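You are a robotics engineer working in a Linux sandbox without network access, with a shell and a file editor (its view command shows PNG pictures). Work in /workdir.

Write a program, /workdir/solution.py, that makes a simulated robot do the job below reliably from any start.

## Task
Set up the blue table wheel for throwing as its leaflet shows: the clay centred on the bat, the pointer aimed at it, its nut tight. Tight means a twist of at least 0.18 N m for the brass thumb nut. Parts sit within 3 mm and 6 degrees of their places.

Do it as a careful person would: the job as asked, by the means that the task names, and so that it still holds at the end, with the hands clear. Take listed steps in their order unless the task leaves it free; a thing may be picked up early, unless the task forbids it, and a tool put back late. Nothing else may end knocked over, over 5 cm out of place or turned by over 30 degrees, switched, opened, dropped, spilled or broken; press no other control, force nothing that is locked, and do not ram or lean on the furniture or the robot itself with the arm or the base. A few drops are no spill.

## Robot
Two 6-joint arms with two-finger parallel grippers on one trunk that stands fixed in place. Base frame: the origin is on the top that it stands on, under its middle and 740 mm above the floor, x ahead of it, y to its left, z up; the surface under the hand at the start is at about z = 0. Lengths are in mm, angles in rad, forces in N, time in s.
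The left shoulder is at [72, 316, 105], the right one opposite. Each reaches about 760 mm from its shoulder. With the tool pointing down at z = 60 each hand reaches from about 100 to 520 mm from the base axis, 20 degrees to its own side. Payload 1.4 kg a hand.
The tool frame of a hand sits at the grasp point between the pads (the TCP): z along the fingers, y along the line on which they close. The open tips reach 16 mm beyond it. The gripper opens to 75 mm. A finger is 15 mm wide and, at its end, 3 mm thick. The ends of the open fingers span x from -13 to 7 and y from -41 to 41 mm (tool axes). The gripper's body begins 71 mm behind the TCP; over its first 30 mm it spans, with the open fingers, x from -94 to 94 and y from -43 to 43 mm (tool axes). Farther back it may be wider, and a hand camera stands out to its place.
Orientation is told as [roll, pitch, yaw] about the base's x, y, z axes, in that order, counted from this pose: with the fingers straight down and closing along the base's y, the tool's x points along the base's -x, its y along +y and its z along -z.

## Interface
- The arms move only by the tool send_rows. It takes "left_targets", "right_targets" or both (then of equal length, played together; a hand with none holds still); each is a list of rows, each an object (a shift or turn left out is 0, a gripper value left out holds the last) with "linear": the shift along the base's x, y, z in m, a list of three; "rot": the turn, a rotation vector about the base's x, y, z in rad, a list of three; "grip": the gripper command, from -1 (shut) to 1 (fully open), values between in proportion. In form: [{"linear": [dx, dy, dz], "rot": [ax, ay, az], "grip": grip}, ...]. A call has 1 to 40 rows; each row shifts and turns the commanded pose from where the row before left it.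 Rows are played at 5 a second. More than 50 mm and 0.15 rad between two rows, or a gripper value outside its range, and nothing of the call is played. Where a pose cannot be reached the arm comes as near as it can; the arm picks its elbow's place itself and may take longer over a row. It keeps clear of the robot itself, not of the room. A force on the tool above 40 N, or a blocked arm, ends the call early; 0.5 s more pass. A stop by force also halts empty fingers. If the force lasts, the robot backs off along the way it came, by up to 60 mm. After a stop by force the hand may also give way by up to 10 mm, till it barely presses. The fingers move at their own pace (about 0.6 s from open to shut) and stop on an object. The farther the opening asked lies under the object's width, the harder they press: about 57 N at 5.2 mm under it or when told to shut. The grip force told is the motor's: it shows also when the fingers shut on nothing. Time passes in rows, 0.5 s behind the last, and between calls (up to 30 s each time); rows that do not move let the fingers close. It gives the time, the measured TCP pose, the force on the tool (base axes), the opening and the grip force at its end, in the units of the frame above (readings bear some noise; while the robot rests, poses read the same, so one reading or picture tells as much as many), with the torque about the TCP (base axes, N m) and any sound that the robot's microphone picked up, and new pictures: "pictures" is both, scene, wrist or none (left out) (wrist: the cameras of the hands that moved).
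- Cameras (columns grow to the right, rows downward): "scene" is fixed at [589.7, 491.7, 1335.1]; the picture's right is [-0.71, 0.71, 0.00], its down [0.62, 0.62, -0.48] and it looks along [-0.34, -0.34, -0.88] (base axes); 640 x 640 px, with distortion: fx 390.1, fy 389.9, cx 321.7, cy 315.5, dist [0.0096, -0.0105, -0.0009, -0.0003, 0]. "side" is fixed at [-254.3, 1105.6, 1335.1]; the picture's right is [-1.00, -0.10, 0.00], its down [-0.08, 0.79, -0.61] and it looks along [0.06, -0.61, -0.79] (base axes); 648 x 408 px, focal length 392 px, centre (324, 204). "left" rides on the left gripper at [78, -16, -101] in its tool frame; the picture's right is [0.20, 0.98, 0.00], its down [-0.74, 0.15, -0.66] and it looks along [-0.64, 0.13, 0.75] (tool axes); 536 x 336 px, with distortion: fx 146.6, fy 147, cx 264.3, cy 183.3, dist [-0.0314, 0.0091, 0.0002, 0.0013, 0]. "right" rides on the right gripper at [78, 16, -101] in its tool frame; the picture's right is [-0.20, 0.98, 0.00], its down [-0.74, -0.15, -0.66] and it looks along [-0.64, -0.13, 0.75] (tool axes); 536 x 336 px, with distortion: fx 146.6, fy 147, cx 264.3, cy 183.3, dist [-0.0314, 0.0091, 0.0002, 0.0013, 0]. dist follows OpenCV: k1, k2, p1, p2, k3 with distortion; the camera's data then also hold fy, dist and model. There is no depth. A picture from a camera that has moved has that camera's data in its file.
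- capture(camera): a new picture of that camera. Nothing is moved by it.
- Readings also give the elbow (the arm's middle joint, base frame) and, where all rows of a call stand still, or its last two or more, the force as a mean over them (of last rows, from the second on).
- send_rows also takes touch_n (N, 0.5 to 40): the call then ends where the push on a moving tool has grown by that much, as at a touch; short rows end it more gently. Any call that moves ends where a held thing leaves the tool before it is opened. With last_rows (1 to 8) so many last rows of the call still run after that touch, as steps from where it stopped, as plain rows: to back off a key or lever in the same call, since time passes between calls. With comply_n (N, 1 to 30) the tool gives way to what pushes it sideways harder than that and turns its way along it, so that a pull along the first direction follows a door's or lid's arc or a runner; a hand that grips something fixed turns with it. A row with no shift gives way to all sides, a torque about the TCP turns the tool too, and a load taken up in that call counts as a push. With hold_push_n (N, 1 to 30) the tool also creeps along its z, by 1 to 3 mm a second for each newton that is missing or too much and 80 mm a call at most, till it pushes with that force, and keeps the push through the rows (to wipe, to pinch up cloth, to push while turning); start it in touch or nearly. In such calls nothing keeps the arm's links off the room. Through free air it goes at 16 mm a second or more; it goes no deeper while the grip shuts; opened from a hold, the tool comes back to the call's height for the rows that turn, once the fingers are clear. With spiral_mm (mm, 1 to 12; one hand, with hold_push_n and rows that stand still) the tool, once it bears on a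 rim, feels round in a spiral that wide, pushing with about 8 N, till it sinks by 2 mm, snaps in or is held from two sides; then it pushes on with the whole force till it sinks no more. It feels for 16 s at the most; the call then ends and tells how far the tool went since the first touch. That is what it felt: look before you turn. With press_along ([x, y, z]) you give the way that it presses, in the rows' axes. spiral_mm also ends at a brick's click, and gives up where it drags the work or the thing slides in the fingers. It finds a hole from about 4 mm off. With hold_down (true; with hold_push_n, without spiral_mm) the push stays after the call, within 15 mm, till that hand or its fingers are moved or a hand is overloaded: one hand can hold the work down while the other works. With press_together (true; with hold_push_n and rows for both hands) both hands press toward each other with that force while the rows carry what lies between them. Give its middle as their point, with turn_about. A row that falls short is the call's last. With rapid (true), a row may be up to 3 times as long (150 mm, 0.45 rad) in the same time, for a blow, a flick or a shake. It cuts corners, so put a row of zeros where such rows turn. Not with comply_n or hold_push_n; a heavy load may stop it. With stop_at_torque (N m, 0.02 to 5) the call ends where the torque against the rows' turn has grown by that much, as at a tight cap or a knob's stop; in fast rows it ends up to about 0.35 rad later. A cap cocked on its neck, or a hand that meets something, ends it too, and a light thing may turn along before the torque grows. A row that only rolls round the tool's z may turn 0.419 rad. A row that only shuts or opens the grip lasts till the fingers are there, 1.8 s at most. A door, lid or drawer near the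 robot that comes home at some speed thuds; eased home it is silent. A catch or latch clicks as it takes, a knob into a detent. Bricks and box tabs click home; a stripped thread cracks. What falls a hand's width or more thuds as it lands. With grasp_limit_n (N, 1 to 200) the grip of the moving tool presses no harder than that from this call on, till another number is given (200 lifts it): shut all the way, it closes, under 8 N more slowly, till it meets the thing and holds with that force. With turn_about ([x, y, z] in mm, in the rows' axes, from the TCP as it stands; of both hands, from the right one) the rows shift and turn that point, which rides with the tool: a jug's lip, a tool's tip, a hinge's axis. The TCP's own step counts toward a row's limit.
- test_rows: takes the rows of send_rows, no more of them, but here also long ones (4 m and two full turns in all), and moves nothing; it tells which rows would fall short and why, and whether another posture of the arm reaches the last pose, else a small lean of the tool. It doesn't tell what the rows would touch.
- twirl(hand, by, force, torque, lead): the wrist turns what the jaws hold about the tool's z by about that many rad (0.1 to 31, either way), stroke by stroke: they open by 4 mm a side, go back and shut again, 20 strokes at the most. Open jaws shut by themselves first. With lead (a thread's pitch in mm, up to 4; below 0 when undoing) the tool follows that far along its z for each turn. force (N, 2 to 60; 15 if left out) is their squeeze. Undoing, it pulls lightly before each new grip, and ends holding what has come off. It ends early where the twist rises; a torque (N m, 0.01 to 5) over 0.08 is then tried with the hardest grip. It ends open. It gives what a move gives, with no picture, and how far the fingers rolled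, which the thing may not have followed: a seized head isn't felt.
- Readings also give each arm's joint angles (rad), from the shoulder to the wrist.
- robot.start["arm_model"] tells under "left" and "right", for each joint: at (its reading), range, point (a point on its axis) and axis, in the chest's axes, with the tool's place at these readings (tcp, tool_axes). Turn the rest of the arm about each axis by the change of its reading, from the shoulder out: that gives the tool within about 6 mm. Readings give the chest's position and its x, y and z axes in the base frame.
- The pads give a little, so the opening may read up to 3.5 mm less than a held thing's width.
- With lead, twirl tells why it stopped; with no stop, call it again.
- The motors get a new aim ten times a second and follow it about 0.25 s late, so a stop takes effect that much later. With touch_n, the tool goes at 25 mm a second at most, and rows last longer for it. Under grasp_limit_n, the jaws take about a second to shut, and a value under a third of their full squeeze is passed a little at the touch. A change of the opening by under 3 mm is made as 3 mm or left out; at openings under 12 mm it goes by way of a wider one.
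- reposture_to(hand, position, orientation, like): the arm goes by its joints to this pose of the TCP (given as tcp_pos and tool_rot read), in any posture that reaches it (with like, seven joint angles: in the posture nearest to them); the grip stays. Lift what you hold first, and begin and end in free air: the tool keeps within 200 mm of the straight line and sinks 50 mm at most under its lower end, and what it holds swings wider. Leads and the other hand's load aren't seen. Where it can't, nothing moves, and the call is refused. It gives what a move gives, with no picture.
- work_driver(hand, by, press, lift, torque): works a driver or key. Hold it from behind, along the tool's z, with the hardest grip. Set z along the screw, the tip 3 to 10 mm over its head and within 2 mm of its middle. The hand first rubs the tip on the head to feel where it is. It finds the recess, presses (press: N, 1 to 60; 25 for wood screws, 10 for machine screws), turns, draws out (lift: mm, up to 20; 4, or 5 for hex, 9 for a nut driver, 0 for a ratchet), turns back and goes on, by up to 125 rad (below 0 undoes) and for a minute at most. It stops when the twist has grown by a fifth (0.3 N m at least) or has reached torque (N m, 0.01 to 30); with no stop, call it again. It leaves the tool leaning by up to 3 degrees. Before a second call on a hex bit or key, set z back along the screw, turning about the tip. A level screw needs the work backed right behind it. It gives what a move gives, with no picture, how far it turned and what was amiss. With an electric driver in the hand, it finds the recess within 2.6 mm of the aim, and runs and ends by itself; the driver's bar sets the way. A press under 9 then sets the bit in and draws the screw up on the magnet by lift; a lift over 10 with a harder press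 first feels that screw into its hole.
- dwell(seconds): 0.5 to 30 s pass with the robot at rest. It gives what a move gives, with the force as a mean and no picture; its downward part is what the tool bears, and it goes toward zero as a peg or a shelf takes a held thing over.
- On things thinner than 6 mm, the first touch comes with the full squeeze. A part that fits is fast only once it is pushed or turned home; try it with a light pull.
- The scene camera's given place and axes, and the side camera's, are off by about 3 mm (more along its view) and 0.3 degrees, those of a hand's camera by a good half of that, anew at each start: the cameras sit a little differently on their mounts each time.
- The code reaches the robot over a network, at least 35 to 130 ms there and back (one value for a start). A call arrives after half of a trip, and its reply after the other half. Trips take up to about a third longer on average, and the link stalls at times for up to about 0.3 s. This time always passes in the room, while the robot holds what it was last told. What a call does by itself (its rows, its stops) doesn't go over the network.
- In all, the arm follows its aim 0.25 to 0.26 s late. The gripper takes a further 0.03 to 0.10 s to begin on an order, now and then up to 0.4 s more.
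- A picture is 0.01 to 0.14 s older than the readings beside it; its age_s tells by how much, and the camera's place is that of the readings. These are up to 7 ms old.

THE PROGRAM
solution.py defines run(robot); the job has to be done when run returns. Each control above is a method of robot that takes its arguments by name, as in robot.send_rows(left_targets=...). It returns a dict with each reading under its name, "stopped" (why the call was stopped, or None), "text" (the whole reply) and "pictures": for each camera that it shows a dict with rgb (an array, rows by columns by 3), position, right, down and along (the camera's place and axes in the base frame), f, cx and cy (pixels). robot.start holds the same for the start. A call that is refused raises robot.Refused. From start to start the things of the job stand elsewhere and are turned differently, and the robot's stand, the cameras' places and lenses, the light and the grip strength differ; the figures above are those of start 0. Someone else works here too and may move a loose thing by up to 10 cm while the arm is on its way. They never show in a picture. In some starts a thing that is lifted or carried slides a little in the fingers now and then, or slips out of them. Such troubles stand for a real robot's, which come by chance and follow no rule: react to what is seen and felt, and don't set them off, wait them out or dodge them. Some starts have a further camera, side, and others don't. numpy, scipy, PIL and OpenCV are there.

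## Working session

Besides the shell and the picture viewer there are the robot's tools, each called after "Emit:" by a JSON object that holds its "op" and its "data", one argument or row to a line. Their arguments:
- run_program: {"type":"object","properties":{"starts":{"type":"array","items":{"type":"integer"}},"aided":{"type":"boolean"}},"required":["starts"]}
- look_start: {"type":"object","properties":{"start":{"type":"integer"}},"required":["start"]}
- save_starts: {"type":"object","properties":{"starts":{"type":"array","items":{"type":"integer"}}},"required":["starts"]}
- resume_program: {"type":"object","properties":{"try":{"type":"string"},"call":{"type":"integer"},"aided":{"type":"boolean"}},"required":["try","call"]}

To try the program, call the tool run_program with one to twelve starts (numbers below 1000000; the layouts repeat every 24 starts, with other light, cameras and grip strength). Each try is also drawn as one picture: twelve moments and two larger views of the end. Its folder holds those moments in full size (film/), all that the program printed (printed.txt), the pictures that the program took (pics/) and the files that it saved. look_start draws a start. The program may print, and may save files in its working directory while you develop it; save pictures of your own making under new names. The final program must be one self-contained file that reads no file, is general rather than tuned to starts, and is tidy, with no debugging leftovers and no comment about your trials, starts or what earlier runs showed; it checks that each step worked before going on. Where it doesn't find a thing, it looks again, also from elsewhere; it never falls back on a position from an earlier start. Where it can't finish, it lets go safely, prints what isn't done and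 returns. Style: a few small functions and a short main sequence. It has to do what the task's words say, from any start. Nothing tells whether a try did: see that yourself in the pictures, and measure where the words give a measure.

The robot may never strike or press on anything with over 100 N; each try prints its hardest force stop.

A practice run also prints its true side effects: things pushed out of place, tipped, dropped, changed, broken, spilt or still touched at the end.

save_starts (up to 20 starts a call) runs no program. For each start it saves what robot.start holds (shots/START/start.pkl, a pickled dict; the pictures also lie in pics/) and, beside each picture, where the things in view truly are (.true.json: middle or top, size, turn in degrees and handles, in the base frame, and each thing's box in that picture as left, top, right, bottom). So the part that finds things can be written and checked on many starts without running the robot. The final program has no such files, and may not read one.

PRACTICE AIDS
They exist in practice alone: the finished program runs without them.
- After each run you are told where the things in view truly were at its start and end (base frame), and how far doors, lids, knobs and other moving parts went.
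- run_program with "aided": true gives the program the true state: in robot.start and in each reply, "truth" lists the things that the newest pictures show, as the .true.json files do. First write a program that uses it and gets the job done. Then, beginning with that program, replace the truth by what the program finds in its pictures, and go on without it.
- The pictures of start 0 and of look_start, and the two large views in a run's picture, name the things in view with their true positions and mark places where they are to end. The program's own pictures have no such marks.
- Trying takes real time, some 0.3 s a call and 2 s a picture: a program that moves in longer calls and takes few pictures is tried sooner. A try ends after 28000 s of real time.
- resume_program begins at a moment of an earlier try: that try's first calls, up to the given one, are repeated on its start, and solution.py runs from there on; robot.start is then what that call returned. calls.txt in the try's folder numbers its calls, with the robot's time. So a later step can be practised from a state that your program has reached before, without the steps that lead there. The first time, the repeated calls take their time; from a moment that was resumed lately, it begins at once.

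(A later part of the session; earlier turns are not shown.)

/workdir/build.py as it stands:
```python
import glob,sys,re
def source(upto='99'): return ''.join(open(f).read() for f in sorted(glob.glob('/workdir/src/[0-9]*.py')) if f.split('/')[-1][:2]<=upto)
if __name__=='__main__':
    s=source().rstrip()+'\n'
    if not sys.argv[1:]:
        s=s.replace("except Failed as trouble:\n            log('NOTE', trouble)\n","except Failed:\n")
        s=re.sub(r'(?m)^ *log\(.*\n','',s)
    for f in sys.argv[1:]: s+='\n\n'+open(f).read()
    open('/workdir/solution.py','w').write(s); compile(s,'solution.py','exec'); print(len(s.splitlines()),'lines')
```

Emit:
{"op": "run_program", "data": {
  "starts": [4800,4801,4802,4803,4804,4805,4806,4807,4808,4809,4810,4811]
}}

```text
start 4800: the program ran to its end; ended at 1324 s after 738 calls; force stops 0; side effects: none; picture: runs/071_start4800/film.png
truly, at the start (base frame, mm): splash pan half middle [353.0, 448.0, 20.0], turned 0.0 degrees; splash pan half middle [371.0, 597.0, 20.0], turned -5.0 degrees; aluminium head middle [253.0, -2.0, 10.0], turned -90.0 degrees; small red bat middle [487.0, 1.0, 33.0], turned -95.0 degrees; stiff clay ball middle [177.0, -139.0, 22.0], turned -86.0 degrees; bat pin middle [353.0, -144.0, 29.0], turned -92.0 degrees; bat pin middle [398.0, -146.0, 29.0], turned -92.0 degrees; gauge post middle [448.0, -148.0, 72.0], turned -92.0 degrees; gauge pointer middle [557.0, 488.0, 8.0], turned -95.0 degrees; brass thumb nut middle [407.0, -208.0, 7.0], turned -108.0 degrees; banded barrel middle [360.0, -360.0, 37.0], turned -90.0 degrees; blue bar die middle [416.0, -270.0, 5.0], turned -90.0 degrees; red strap die middle [338.0, -270.0, 5.0], turned -90.0 degrees;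 clay slug middle [475.0, -355.0, 24.0], turned -90.0 degrees; white piston middle [495.0, -270.0, 19.0], turned -90.0 degrees; pin rack middle [403.0, -146.0, 15.0], turned -92.0 degrees
truly, at the end (base frame, mm): splash pan half middle [319.0, 229.0, 86.0], turned 90.0 degrees; splash pan half middle [441.0, 229.0, 86.0], turned -90.0 degrees; aluminium head middle [380.0, 230.0, 104.0], turned -89.0 degrees; small red bat middle [381.0, 231.0, 119.0], turned -89.0 degrees; stiff clay ball middle [381.0, 231.0, 145.0], turned 16.0 degrees; bat pin middle [381.0, 173.0, 113.0], turned -92.0 degrees; gauge post middle [482.0, 129.0, 134.0], turned -47.0 degrees; gauge pointer middle [450.0, 160.0, 183.0], turned -45.0 degrees; brass thumb nut middle [481.0, 129.0, 198.0], turned -90.0 degrees; banded barrel middle [360.0, -360.0, 37.0], turned -90.0 degrees; die ring middle [265.0, -360.0, 7.0], turned -90.0 degrees; clay slug middle [475.0, -355.0, 24.0], turned -90.0 degrees; red strap die middle [338.0, -270.0, 5.0], turned -90.0 degrees; yellow coil die middle [260.0, -270.0, 5.0], turned -90.0 degrees; table wheel middle [380.0, 230.0, 56.0], turned -90.0 degrees; blue bar die middle [416.0, -270.0, 5.0], turned -90.0 degrees

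start 4801: the program ran to its end; ended at 1297 s after 755 calls; force stops 0; side effects: none; picture: runs/071_start4801/film.png
truly, at the start (base frame, mm): splash pan half middle [375.0, 437.0, 20.0], turned -1.0 degrees; splash pan half middle [373.0, 587.0, 20.0], turned -4.0 degrees; aluminium head middle [315.0, -14.0, 10.0], turned -92.0 degrees; small red bat middle [491.0, -3.0, 33.0], turned -92.0 degrees; stiff clay ball middle [221.0, -149.0, 22.0], turned -119.0 degrees; bat pin middle [362.0, -183.0, 29.0], turned -75.0 degrees; bat pin middle [405.0, -171.0, 29.0], turned -75.0 degrees; gauge post middle [453.0, -158.0, 72.0], turned -75.0 degrees; gauge pointer middle [538.0, 434.0, 8.0], turned -89.0 degrees; brass thumb nut middle [630.0, -73.0, 7.0], turned -105.0 degrees; table wheel middle [380.0, 230.0, 56.0], turned -90.0 degrees; banded barrel middle [360.0, -360.0, 37.0], turned -90.0 degrees; blue bar die middle [416.0, -270.0, 5.0], turned -90.0 degrees; red strap die middle [338.0, -270.0, 5.0], turned -90.0 degrees; clay slug middle [475.0, -355.0, 24.0], turned -90.0 degrees; white piston middle [495.0, -270.0, 19.0], turned -90.0 degrees
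truly, at the end (base frame, mm): splash pan half middle [319.0, 229.0, 86.0], turned 90.0 degrees; splash pan half middle [440.0, 230.0, 86.0], turned -90.0 degrees; aluminium head middle [380.0, 230.0, 104.0], turned -90.0 degrees; small red bat middle [381.0, 229.0, 119.0], turned -90.0 degrees; stiff clay ball middle [380.0, 229.0, 145.0], turned -31.0 degrees; bat pin middle [381.0, 171.0, 113.0], turned -75.0 degrees; gauge post middle [482.0, 128.0, 134.0], turned -48.0 degrees; gauge pointer middle [450.0, 161.0, 183.0], turned -46.0 degrees; brass thumb nut middle [481.0, 129.0, 198.0], turned 175.0 degrees; banded barrel middle [360.0, -360.0, 37.0], turned -90.0 degrees; die ring middle [265.0, -360.0, 7.0], turned -90.0 degrees; clay slug middle [475.0, -355.0, 24.0], turned -90.0 degrees; red strap die middle [338.0, -270.0, 5.0], turned -90.0 degrees; table wheel middle [380.0, 230.0, 56.0], turned -90.0 degrees; yellow coil die middle [260.0, -270.0, 5.0], turned -90.0 degrees; blue bar die middle [416.0, -270.0, 5.0], turned -90.0 degrees

start 4802: the program ran to its end; ended at 1117 s after 629 calls; force stops 0; side effects: none; picture: runs/071_start4802/film.png
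truly, at the start (base frame, mm): splash pan half middle [326.0, 354.0, 20.0], turned -1.0 degrees; splash pan half middle [376.0, 508.0, 20.0], turned 0.0 degrees; aluminium head middle [251.0, -102.0, 10.0], turned -82.0 degrees; small red bat middle [496.0, -98.0, 33.0], turned -89.0 degrees; stiff clay ball middle [274.0, -276.0, 22.0], turned -61.0 degrees; bat pin middle [363.0, -255.0, 29.0], turned -83.0 degrees; bat pin middle [408.0, -249.0, 29.0], turned -83.0 degrees; gauge post middle [458.0, -243.0, 72.0], turned -83.0 degrees; gauge pointer middle [493.0, 351.0, 8.0], turned -90.0 degrees; brass thumb nut middle [552.0, -217.0, 7.0], turned -70.0 degrees; pin rack middle [413.0, -249.0, 15.0], turned -83.0 degrees; blue bar die middle [416.0, -370.0, 5.0], turned -90.0 degrees; red strap die middle [338.0, -370.0, 5.0], turned -90.0 degrees; white piston middle [495.0, -370.0, 19.0], turned -90.0 degrees; banded barrel middle [360.0, -460.0, 37.0], turned -90.0 degrees; table wheel middle [380.0, 130.0, 56.0], turned -90.0 degrees
truly, at the end (base frame, mm): splash pan half middle [318.0, 129.0, 86.0], turned 90.0 degrees; splash pan half middle [440.0, 131.0, 86.0], turned -90.0 degrees; aluminium head middle [380.0, 130.0, 104.0], turned -88.0 degrees; small red bat middle [380.0, 130.0, 119.0], turned -86.0 degrees; stiff clay ball middle [379.0, 130.0, 145.0], turned -54.0 degrees; bat pin middle [383.0, 73.0, 113.0], turned -73.0 degrees; gauge post middle [481.0, 29.0, 134.0], turned -45.0 degrees; gauge pointer middle [449.0, 60.0, 183.0], turned -45.0 degrees; brass thumb nut middle [480.0, 30.0, 198.0], turned -123.0 degrees; banded barrel middle [360.0, -460.0, 37.0], turned -90.0 degrees; red strap die middle [338.0, -370.0, 5.0], turned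 -90.0 degrees; die ring middle [265.0, -460.0, 7.0], turned -90.0 degrees; yellow coil die middle [260.0, -370.0, 5.0], turned -90.0 degrees; blue bar die middle [416.0, -370.0, 5.0], turned -90.0 degrees; clay slug middle [475.0, -455.0, 24.0], turned -90.0 degrees; white piston middle [495.0, -370.0, 19.0], turned -90.0 degrees

start 4803: the program ran to its end; ended at 1230 s after 635 calls; force stops 0; side effects: none; picture: runs/071_start4803/film.png
truly, at the start (base frame, mm): splash pan half middle [333.0, 362.0, 20.0], turned 0.0 degrees; splash pan half middle [380.0, 499.0, 20.0], turned 0.0 degrees; aluminium head middle [285.0, -93.0, 10.0], turned -84.0 degrees; small red bat middle [498.0, -102.0, 33.0], turned -90.0 degrees; stiff clay ball middle [193.0, -249.0, 22.0], turned -77.0 degrees; bat pin middle [351.0, -238.0, 29.0], turned -82.0 degrees; bat pin middle [396.0, -232.0, 29.0], turned -82.0 degrees; gauge post middle [445.0, -225.0, 72.0], turned -82.0 degrees; gauge pointer middle [545.0, 324.0, 8.0], turned -90.0 degrees; brass thumb nut middle [587.0, -234.0, 7.0], turned -84.0 degrees; pin rack middle [401.0, -231.0, 15.0], turned -82.0 degrees; blue bar die middle [416.0, -370.0, 5.0], turned -90.0 degrees; red strap die middle [338.0, -370.0, 5.0], turned -90.0 degrees; white piston middle [495.0, -370.0, 19.0], turned -90.0 degrees; table wheel middle [380.0, 130.0, 56.0], turned -90.0 degrees; banded barrel middle [360.0, -460.0, 37.0], turned -90.0 degrees
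truly, at the end (base frame, mm): splash pan half middle [319.0, 129.0, 86.0], turned 90.0 degrees; splash pan half middle [440.0, 130.0, 86.0], turned -90.0 degrees; aluminium head middle [380.0, 130.0, 104.0], turned -90.0 degrees; small red bat middle [380.0, 131.0, 119.0], turned -90.0 degrees; stiff clay ball middle [379.0, 132.0, 145.0], turned -97.0 degrees; bat pin middle [380.0, 73.0, 113.0], turned -59.0 degrees; gauge post middle [481.0, 29.0, 134.0], turned -45.0 degrees; gauge pointer middle [449.0, 60.0, 183.0], turned -45.0 degrees; brass thumb nut middle [481.0, 29.0, 198.0], turned -104.0 degrees; banded barrel middle [360.0, -460.0, 37.0], turned -90.0 degrees; red strap die middle [338.0, -370.0, 5.0], turned -90.0 degrees; die ring middle [265.0, -460.0, 7.0], turned -90.0 degrees; yellow coil die middle [260.0, -370.0, 5.0], turned -90.0 degrees; blue bar die middle [416.0, -370.0, 5.0], turned -90.0 degrees; clay slug middle [475.0, -455.0, 24.0], turned -90.0 degrees; white piston middle [495.0, -370.0, 19.0], turned -90.0 degrees

start 4804: the program ran to its end; ended at 1210 s after 692 calls; force stops 0; side effects: none; picture: runs/071_start4804/film.png
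truly, at the start (base frame, mm): splash pan half middle [327.0, 449.0, 20.0], turned 1.0 degrees; splash pan half middle [378.0, 606.0, 20.0], turned 0.0 degrees; aluminium head middle [236.0, -6.0, 10.0], turned -87.0 degrees; small red bat middle [489.0, -3.0, 33.0], turned -90.0 degrees; stiff clay ball middle [165.0, -147.0, 22.0], turned -82.0 degrees; bat pin middle [339.0, -138.0, 29.0], turned -100.0 degrees; bat pin middle [384.0, -146.0, 29.0], turned -100.0 degrees; gauge post middle [433.0, -154.0, 72.0], turned -100.0 degrees; gauge pointer middle [544.0, 421.0, 8.0], turned -76.0 degrees; brass thumb nut middle [645.0, -67.0, 7.0], turned -91.0 degrees; table wheel middle [380.0, 230.0, 56.0], turned -90.0 degrees; banded barrel middle [360.0, -360.0, 37.0], turned -90.0 degrees; blue bar die middle [416.0, -270.0, 5.0], turned -90.0 degrees; red strap die middle [338.0, -270.0, 5.0], turned -90.0 degrees; clay slug middle [475.0, -355.0, 24.0], turned -90.0 degrees; white piston middle [495.0, -270.0, 19.0], turned -90.0 degrees
truly, at the end (base frame, mm): splash pan half middle [319.0, 229.0, 86.0], turned 90.0 degrees; splash pan half middle [442.0, 230.0, 86.0], turned -90.0 degrees; aluminium head middle [380.0, 230.0, 104.0], turned -90.0 degrees; small red bat middle [381.0, 229.0, 119.0], turned -90.0 degrees; stiff clay ball middle [380.0, 229.0, 145.0], turned -21.0 degrees; bat pin middle [381.0, 172.0, 113.0], turned -92.0 degrees; gauge post middle [482.0, 129.0, 134.0], turned -47.0 degrees; gauge pointer middle [449.0, 161.0, 183.0], turned -45.0 degrees; brass thumb nut middle [481.0, 129.0, 198.0], turned -169.0 degrees; banded barrel middle [360.0, -360.0, 37.0], turned -90.0 degrees; die ring middle [265.0, -360.0, 7.0], turned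 -90.0 degrees; clay slug middle [475.0, -355.0, 24.0], turned -90.0 degrees; red strap die middle [338.0, -270.0, 5.0], turned -90.0 degrees; table wheel middle [380.0, 230.0, 56.0], turned -90.0 degrees; yellow coil die middle [260.0, -270.0, 5.0], turned -90.0 degrees; blue bar die middle [416.0, -270.0, 5.0], turned -90.0 degrees

start 4805: the program ran to its end; ended at 1331 s after 745 calls; force stops 0; side effects: none; picture: runs/071_start4805/film.png
truly, at the start (base frame, mm): splash pan half middle [391.0, 334.0, 20.0], turned -1.0 degrees; splash pan half middle [384.0, 488.0, 20.0], turned 3.0 degrees; aluminium head middle [282.0, -92.0, 10.0], turned -94.0 degrees; small red bat middle [495.0, -101.0, 33.0], turned -86.0 degrees; stiff clay ball middle [145.0, -181.0, 22.0], turned -106.0 degrees; bat pin middle [338.0, -233.0, 29.0], turned -95.0 degrees; bat pin middle [383.0, -237.0, 29.0], turned -95.0 degrees; gauge post middle [433.0, -241.0, 72.0], turned -95.0 degrees; gauge pointer middle [568.0, 395.0, 8.0], turned -90.0 degrees; brass thumb nut middle [646.0, -128.0, 7.0], turned -81.0 degrees; pin rack middle [388.0, -237.0, 15.0], turned -95.0 degrees; blue bar die middle [416.0, -370.0, 5.0], turned -90.0 degrees; red strap die middle [338.0, -370.0, 5.0], turned -90.0 degrees; white piston middle [495.0, -370.0, 19.0], turned -90.0 degrees; banded barrel middle [360.0, -460.0, 37.0], turned -90.0 degrees; table wheel middle [380.0, 130.0, 56.0], turned -90.0 degrees
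truly, at the end (base frame, mm): splash pan half middle [318.0, 129.0, 86.0], turned 90.0 degrees; splash pan half middle [440.0, 130.0, 86.0], turned -90.0 degrees; aluminium head middle [380.0, 130.0, 104.0], turned -90.0 degrees; small red bat middle [380.0, 129.0, 119.0], turned -90.0 degrees; stiff clay ball middle [380.0, 129.0, 145.0], turned -72.0 degrees; bat pin middle [380.0, 72.0, 113.0], turned -61.0 degrees; gauge post middle [482.0, 28.0, 134.0], turned -43.0 degrees; gauge pointer middle [450.0, 60.0, 183.0], turned -46.0 degrees; brass thumb nut middle [481.0, 28.0, 198.0], turned -116.0 degrees; banded barrel middle [360.0, -460.0, 37.0], turned -90.0 degrees; red strap die middle [338.0, -370.0, 5.0], turned -90.0 degrees; die ring middle [265.0, -460.0, 7.0], turned -90.0 degrees; yellow coil die middle [260.0, -370.0, 5.0], turned -90.0 degrees; blue bar die middle [416.0, -370.0, 5.0], turned -90.0 degrees; clay slug middle [475.0, -455.0, 24.0], turned -90.0 degrees; white piston middle [495.0, -370.0, 19.0], turned -90.0 degrees

start 4806: the program ran to its end; ended at 1257 s after 666 calls; force stops 0; side effects: none; picture: runs/071_start4806/film.png
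truly, at the start (base frame, mm): splash pan half middle [363.0, 348.0, 20.0], turned 1.0 degrees; splash pan half middle [365.0, 500.0, 20.0], turned 3.0 degrees; aluminium head middle [280.0, -113.0, 10.0], turned -91.0 degrees; small red bat middle [490.0, -113.0, 33.0], turned -85.0 degrees; stiff clay ball middle [235.0, -239.0, 22.0], turned -78.0 degrees; bat pin middle [352.0, -249.0, 29.0], turned -107.0 degrees; bat pin middle [395.0, -261.0, 29.0], turned -107.0 degrees; gauge post middle [443.0, -276.0, 72.0], turned -107.0 degrees; gauge pointer middle [557.0, 417.0, 8.0], turned -122.0 degrees; brass thumb nut middle [629.0, -205.0, 7.0], turned -101.0 degrees; pin rack middle [400.0, -263.0, 15.0], turned -107.0 degrees; blue bar die middle [416.0, -370.0, 5.0], turned -90.0 degrees; red strap die middle [338.0, -370.0, 5.0], turned -90.0 degrees; white piston middle [495.0, -370.0, 19.0], turned -90.0 degrees; table wheel middle [380.0, 130.0, 56.0], turned -90.0 degrees; banded barrel middle [360.0, -460.0, 37.0], turned -90.0 degrees
truly, at the end (base frame, mm): splash pan half middle [319.0, 130.0, 86.0], turned 90.0 degrees; splash pan half middle [442.0, 130.0, 86.0], turned -90.0 degrees; aluminium head middle [380.0, 130.0, 104.0], turned -91.0 degrees; small red bat middle [380.0, 131.0, 119.0], turned -91.0 degrees; stiff clay ball middle [380.0, 131.0, 145.0], turned -80.0 degrees; bat pin middle [379.0, 73.0, 113.0], turned -62.0 degrees; gauge post middle [482.0, 28.0, 134.0], turned -43.0 degrees; gauge pointer middle [450.0, 60.0, 183.0], turned -45.0 degrees; brass thumb nut middle [481.0, 29.0, 198.0], turned -88.0 degrees; banded barrel middle [360.0, -460.0, 37.0], turned -90.0 degrees; red strap die middle [338.0, -370.0, 5.0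], turned -90.0 degrees; die ring middle [265.0, -460.0, 7.0], turned -90.0 degrees; yellow coil die middle [260.0, -370.0, 5.0], turned -90.0 degrees; blue bar die middle [416.0, -370.0, 5.0], turned -90.0 degrees; clay slug middle [475.0, -455.0, 24.0], turned -90.0 degrees; pin rack middle [400.0, -263.0, 15.0], turned -107.0 degrees

start 4807: the program ran to its end; ended at 1509 s after 778 calls; force stops 0; side effects: none; picture: runs/071_start4807/film.png
truly, at the start (base frame, mm): splash pan half middle [389.0, 347.0, 20.0], turned -4.0 degrees; splash pan half middle [341.0, 501.0, 20.0], turned 2.0 degrees; aluminium head middle [246.0, -104.0, 10.0], turned -97.0 degrees; small red bat middle [492.0, -110.0, 33.0], turned -94.0 degrees; stiff clay ball middle [253.0, -280.0, 22.0], turned -117.0 degrees; bat pin middle [357.0, -248.0, 29.0], turned -118.0 degrees; bat pin middle [397.0, -269.0, 29.0], turned -118.0 degrees; gauge post middle [441.0, -293.0, 72.0], turned -118.0 degrees; gauge pointer middle [547.0, 415.0, 8.0], turned -94.0 degrees; brass thumb nut middle [557.0, -244.0, 7.0], turned -121.0 degrees; pin rack middle [402.0, -272.0, 15.0], turned -118.0 degrees; blue bar die middle [416.0, -370.0, 5.0], turned -90.0 degrees; red strap die middle [338.0, -370.0, 5.0], turned -90.0 degrees; white piston middle [495.0, -370.0, 19.0], turned -90.0 degrees; banded barrel middle [360.0, -460.0, 37.0], turned -90.0 degrees; table wheel middle [380.0, 130.0, 56.0], turned -90.0 degrees
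truly, at the end (base frame, mm): splash pan half middle [319.0, 130.0, 86.0], turned 91.0 degrees; splash pan half middle [441.0, 129.0, 86.0], turned -90.0 degrees; aluminium head middle [380.0, 130.0, 104.0], turned -91.0 degrees; small red bat middle [379.0, 130.0, 119.0], turned -91.0 degrees; stiff clay ball middle [380.0, 131.0, 145.0], turned -131.0 degrees; bat pin middle [379.0, 73.0, 113.0], turned -78.0 degrees; gauge post middle [482.0, 29.0, 134.0], turned -46.0 degrees; gauge pointer middle [450.0, 60.0, 183.0], turned -46.0 degrees; brass thumb nut middle [481.0, 29.0, 198.0], turned -87.0 degrees; banded barrel middle [360.0, -460.0, 37.0], turned -90.0 degrees; red strap die middle [338.0, -370.0, 5.0], turned -90.0 degrees; die ring middle [265.0, -460.0, 7.0], turned -90.0 degrees; yellow coil die middle [260.0, -370.0, 5.0], turned -90.0 degrees; blue bar die middle [416.0, -370.0, 5.0], turned -90.0 degrees; clay slug middle [475.0, -455.0, 24.0], turned -90.0 degrees; pin rack middle [402.0, -272.0, 15.0], turned -118.0 degrees

start 4808: the program ran to its end; ended at 1381 s after 795 calls; force stops 1, the hardest at 40 N; side effects: none; picture: runs/071_start4808/film.png
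truly, at the start (base frame, mm): splash pan half middle [392.0, 347.0, 20.0], turned 1.0 degrees; splash pan half middle [380.0, 499.0, 20.0], turned 0.0 degrees; aluminium head middle [293.0, -98.0, 10.0], turned -80.0 degrees; small red bat middle [495.0, -104.0, 33.0], turned -90.0 degrees; stiff clay ball middle [205.0, -241.0, 22.0], turned -107.0 degrees; bat pin middle [370.0, -266.0, 29.0], turned -98.0 degrees; bat pin middle [414.0, -272.0, 29.0], turned -98.0 degrees; gauge post middle [464.0, -279.0, 72.0], turned -98.0 degrees; gauge pointer middle [555.0, 346.0, 8.0], turned -95.0 degrees; brass thumb nut middle [537.0, -260.0, 7.0], turned -62.0 degrees; pin rack middle [419.0, -272.0, 15.0], turned -98.0 degrees; blue bar die middle [416.0, -370.0, 5.0], turned -90.0 degrees; red strap die middle [338.0, -370.0, 5.0], turned -90.0 degrees; white piston middle [495.0, -370.0, 19.0], turned -90.0 degrees; banded barrel middle [360.0, -460.0, 37.0], turned -90.0 degrees; table wheel middle [380.0, 130.0, 56.0], turned -90.0 degrees
truly, at the end (base frame, mm): splash pan half middle [319.0, 129.0, 86.0], turned 90.0 degrees; splash pan half middle [441.0, 129.0, 86.0], turned -90.0 degrees; aluminium head middle [380.0, 130.0, 104.0], turned -90.0 degrees; small red bat middle [380.0, 131.0, 119.0], turned -90.0 degrees; stiff clay ball middle [380.0, 131.0, 145.0], turned -149.0 degrees; bat pin middle [380.0, 73.0, 113.0], turned -75.0 degrees; gauge post middle [482.0, 28.0, 134.0], turned -49.0 degrees; gauge pointer middle [451.0, 60.0, 183.0], turned -46.0 degrees; brass thumb nut middle [482.0, 28.0, 198.0], turned -111.0 degrees; banded barrel middle [360.0, -460.0, 37.0], turned -90.0 degrees; red strap die middle [338.0, -370.0, 5.0], turned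 -90.0 degrees; die ring middle [265.0, -460.0, 7.0], turned -90.0 degrees; yellow coil die middle [260.0, -370.0, 5.0], turned -90.0 degrees; blue bar die middle [416.0, -370.0, 5.0], turned -90.0 degrees; clay slug middle [475.0, -455.0, 24.0], turned -90.0 degrees; pin rack middle [419.0, -272.0, 15.0], turned -98.0 degrees

start 4809: the program ran to its end; ended at 1191 s after 677 calls; force stops 0; side effects: none; picture: runs/071_start4809/film.png
truly, at the start (base frame, mm): splash pan half middle [334.0, 455.0, 20.0], turned 0.0 degrees; splash pan half middle [380.0, 599.0, 20.0], turned 0.0 degrees; aluminium head middle [290.0, -19.0, 10.0], turned -89.0 degrees; small red bat middle [488.0, 1.0, 33.0], turned -95.0 degrees; stiff clay ball middle [186.0, -160.0, 22.0], turned -78.0 degrees; bat pin middle [351.0, -148.0, 29.0], turned -97.0 degrees; bat pin middle [396.0, -154.0, 29.0], turned -97.0 degrees; gauge post middle [445.0, -160.0, 72.0], turned -97.0 degrees; gauge pointer middle [522.0, 447.0, 8.0], turned -85.0 degrees; brass thumb nut middle [630.0, -73.0, 7.0], turned -93.0 degrees; banded barrel middle [360.0, -360.0, 37.0], turned -90.0 degrees; blue bar die middle [416.0, -270.0, 5.0], turned -90.0 degrees; red strap die middle [338.0, -270.0, 5.0], turned -90.0 degrees; clay slug middle [475.0, -355.0, 24.0], turned -90.0 degrees; white piston middle [495.0, -270.0, 19.0], turned -90.0 degrees; pin rack middle [400.0, -154.0, 15.0], turned -97.0 degrees
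truly, at the end (base frame, mm): splash pan half middle [319.0, 230.0, 86.0], turned 90.0 degrees; splash pan half middle [440.0, 231.0, 86.0], turned -90.0 degrees; aluminium head middle [380.0, 230.0, 104.0], turned -90.0 degrees; small red bat middle [380.0, 229.0, 119.0], turned -90.0 degrees; stiff clay ball middle [380.0, 229.0, 145.0], turned -2.0 degrees; bat pin middle [380.0, 172.0, 113.0], turned -75.0 degrees; gauge post middle [482.0, 129.0, 134.0], turned -45.0 degrees; gauge pointer middle [450.0, 160.0, 183.0], turned -45.0 degrees; brass thumb nut middle [481.0, 129.0, 198.0], turned -170.0 degrees; banded barrel middle [360.0, -360.0, 37.0], turned -90.0 degrees; die ring middle [265.0, -360.0, 7.0], turned -90.0 degrees; clay slug middle [475.0, -355.0, 24.0], turned -90.0 degrees; red strap die middle [338.0, -270.0, 5.0], turned -90.0 degrees; yellow coil die middle [260.0, -270.0, 5.0], turned -90.0 degrees; table wheel middle [380.0, 230.0, 56.0], turned -90.0 degrees; blue bar die middle [416.0, -270.0, 5.0], turned -90.0 degrees

start 4810: the program ran to its end; ended at 1071 s after 597 calls; force stops 0; side effects: none; picture: runs/071_start4810/film.png
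truly, at the start (base frame, mm): splash pan half middle [311.0, 441.0, 20.0], turned 4.0 degrees; splash pan half middle [343.0, 593.0, 20.0], turned 3.0 degrees; aluminium head middle [261.0, 6.0, 10.0], turned -90.0 degrees; small red bat middle [486.0, 9.0, 33.0], turned -90.0 degrees; stiff clay ball middle [232.0, -165.0, 22.0], turned -87.0 degrees; bat pin middle [356.0, -148.0, 29.0], turned -103.0 degrees; bat pin middle [400.0, -158.0, 29.0], turned -103.0 degrees; gauge post middle [448.0, -169.0, 72.0], turned -103.0 degrees; gauge pointer middle [487.0, 434.0, 8.0], turned -68.0 degrees; brass thumb nut middle [526.0, -176.0, 7.0], turned -117.0 degrees; banded barrel middle [360.0, -360.0, 37.0], turned -90.0 degrees; blue bar die middle [416.0, -270.0, 5.0], turned -90.0 degrees; red strap die middle [338.0, -270.0, 5.0], turned -90.0 degrees; clay slug middle [475.0, -355.0, 24.0], turned -90.0 degrees; white piston middle [495.0, -270.0, 19.0], turned -90.0 degrees; pin rack middle [405.0, -159.0, 15.0], turned -103.0 degrees
truly, at the end (base frame, mm): splash pan half middle [319.0, 229.0, 86.0], turned 90.0 degrees; splash pan half middle [441.0, 230.0, 86.0], turned -89.0 degrees; aluminium head middle [380.0, 230.0, 104.0], turned -90.0 degrees; small red bat middle [380.0, 230.0, 119.0], turned -90.0 degrees; stiff clay ball middle [381.0, 230.0, 145.0], turned -19.0 degrees; bat pin middle [380.0, 172.0, 113.0], turned -92.0 degrees; gauge post middle [481.0, 128.0, 134.0], turned -44.0 degrees; gauge pointer middle [450.0, 159.0, 183.0], turned -45.0 degrees; brass thumb nut middle [481.0, 128.0, 198.0], turned -96.0 degrees; banded barrel middle [360.0, -360.0, 37.0], turned -90.0 degrees; die ring middle [265.0, -360.0, 7.0], turned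 -90.0 degrees; clay slug middle [475.0, -355.0, 24.0], turned -90.0 degrees; red strap die middle [338.0, -270.0, 5.0], turned -90.0 degrees; table wheel middle [380.0, 230.0, 56.0], turned -90.0 degrees; yellow coil die middle [260.0, -270.0, 5.0], turned -90.0 degrees; blue bar die middle [416.0, -270.0, 5.0], turned -90.0 degrees

start 4811: the program ran to its end; ended at 1272 s after 730 calls; force stops 0; side effects: none; picture: runs/071_start4811/film.png
truly, at the start (base frame, mm): splash pan half middle [332.0, 439.0, 20.0], turned 2.0 degrees; splash pan half middle [370.0, 592.0, 20.0], turned -5.0 degrees; aluminium head middle [317.0, -14.0, 10.0], turned -89.0 degrees; small red bat middle [494.0, 3.0, 33.0], turned -90.0 degrees; stiff clay ball middle [274.0, -164.0, 22.0], turned -65.0 degrees; bat pin middle [353.0, -145.0, 29.0], turned -99.0 degrees; bat pin middle [398.0, -152.0, 29.0], turned -99.0 degrees; gauge post middle [447.0, -160.0, 72.0], turned -99.0 degrees; gauge pointer middle [509.0, 434.0, 8.0], turned -113.0 degrees; brass thumb nut middle [575.0, -156.0, 7.0], turned -67.0 degrees; banded barrel middle [360.0, -360.0, 37.0], turned -90.0 degrees; blue bar die middle [416.0, -270.0, 5.0], turned -90.0 degrees; red strap die middle [338.0, -270.0, 5.0], turned -90.0 degrees; clay slug middle [475.0, -355.0, 24.0], turned -90.0 degrees; white piston middle [495.0, -270.0, 19.0], turned -90.0 degrees; pin rack middle [403.0, -153.0, 15.0], turned -99.0 degrees
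truly, at the end (base frame, mm): splash pan half middle [319.0, 229.0, 86.0], turned 91.0 degrees; splash pan half middle [441.0, 231.0, 86.0], turned -90.0 degrees; aluminium head middle [380.0, 230.0, 104.0], turned -90.0 degrees; small red bat middle [380.0, 231.0, 119.0], turned -90.0 degrees; stiff clay ball middle [380.0, 231.0, 145.0], turned -7.0 degrees; bat pin middle [380.0, 172.0, 113.0], turned -90.0 degrees; gauge post middle [482.0, 129.0, 134.0], turned -45.0 degrees; gauge pointer middle [450.0, 160.0, 183.0], turned -45.0 degrees; brass thumb nut middle [482.0, 129.0, 198.0], turned -131.0 degrees; banded barrel middle [360.0, -360.0, 37.0], turned -90.0 degrees; die ring middle [265.0, -360.0, 7.0], turned -90.0 degrees; clay slug middle [475.0, -355.0, 24.0], turned -90.0 degrees; table wheel middle [380.0, 230.0, 56.0], turned -90.0 degrees; red strap die middle [338.0, -270.0, 5.0], turned -90.0 degrees; yellow coil die middle [260.0, -270.0, 5.0], turned -90.0 degrees; blue bar die middle [416.0, -270.0, 5.0], turned -90.0 degrees
```

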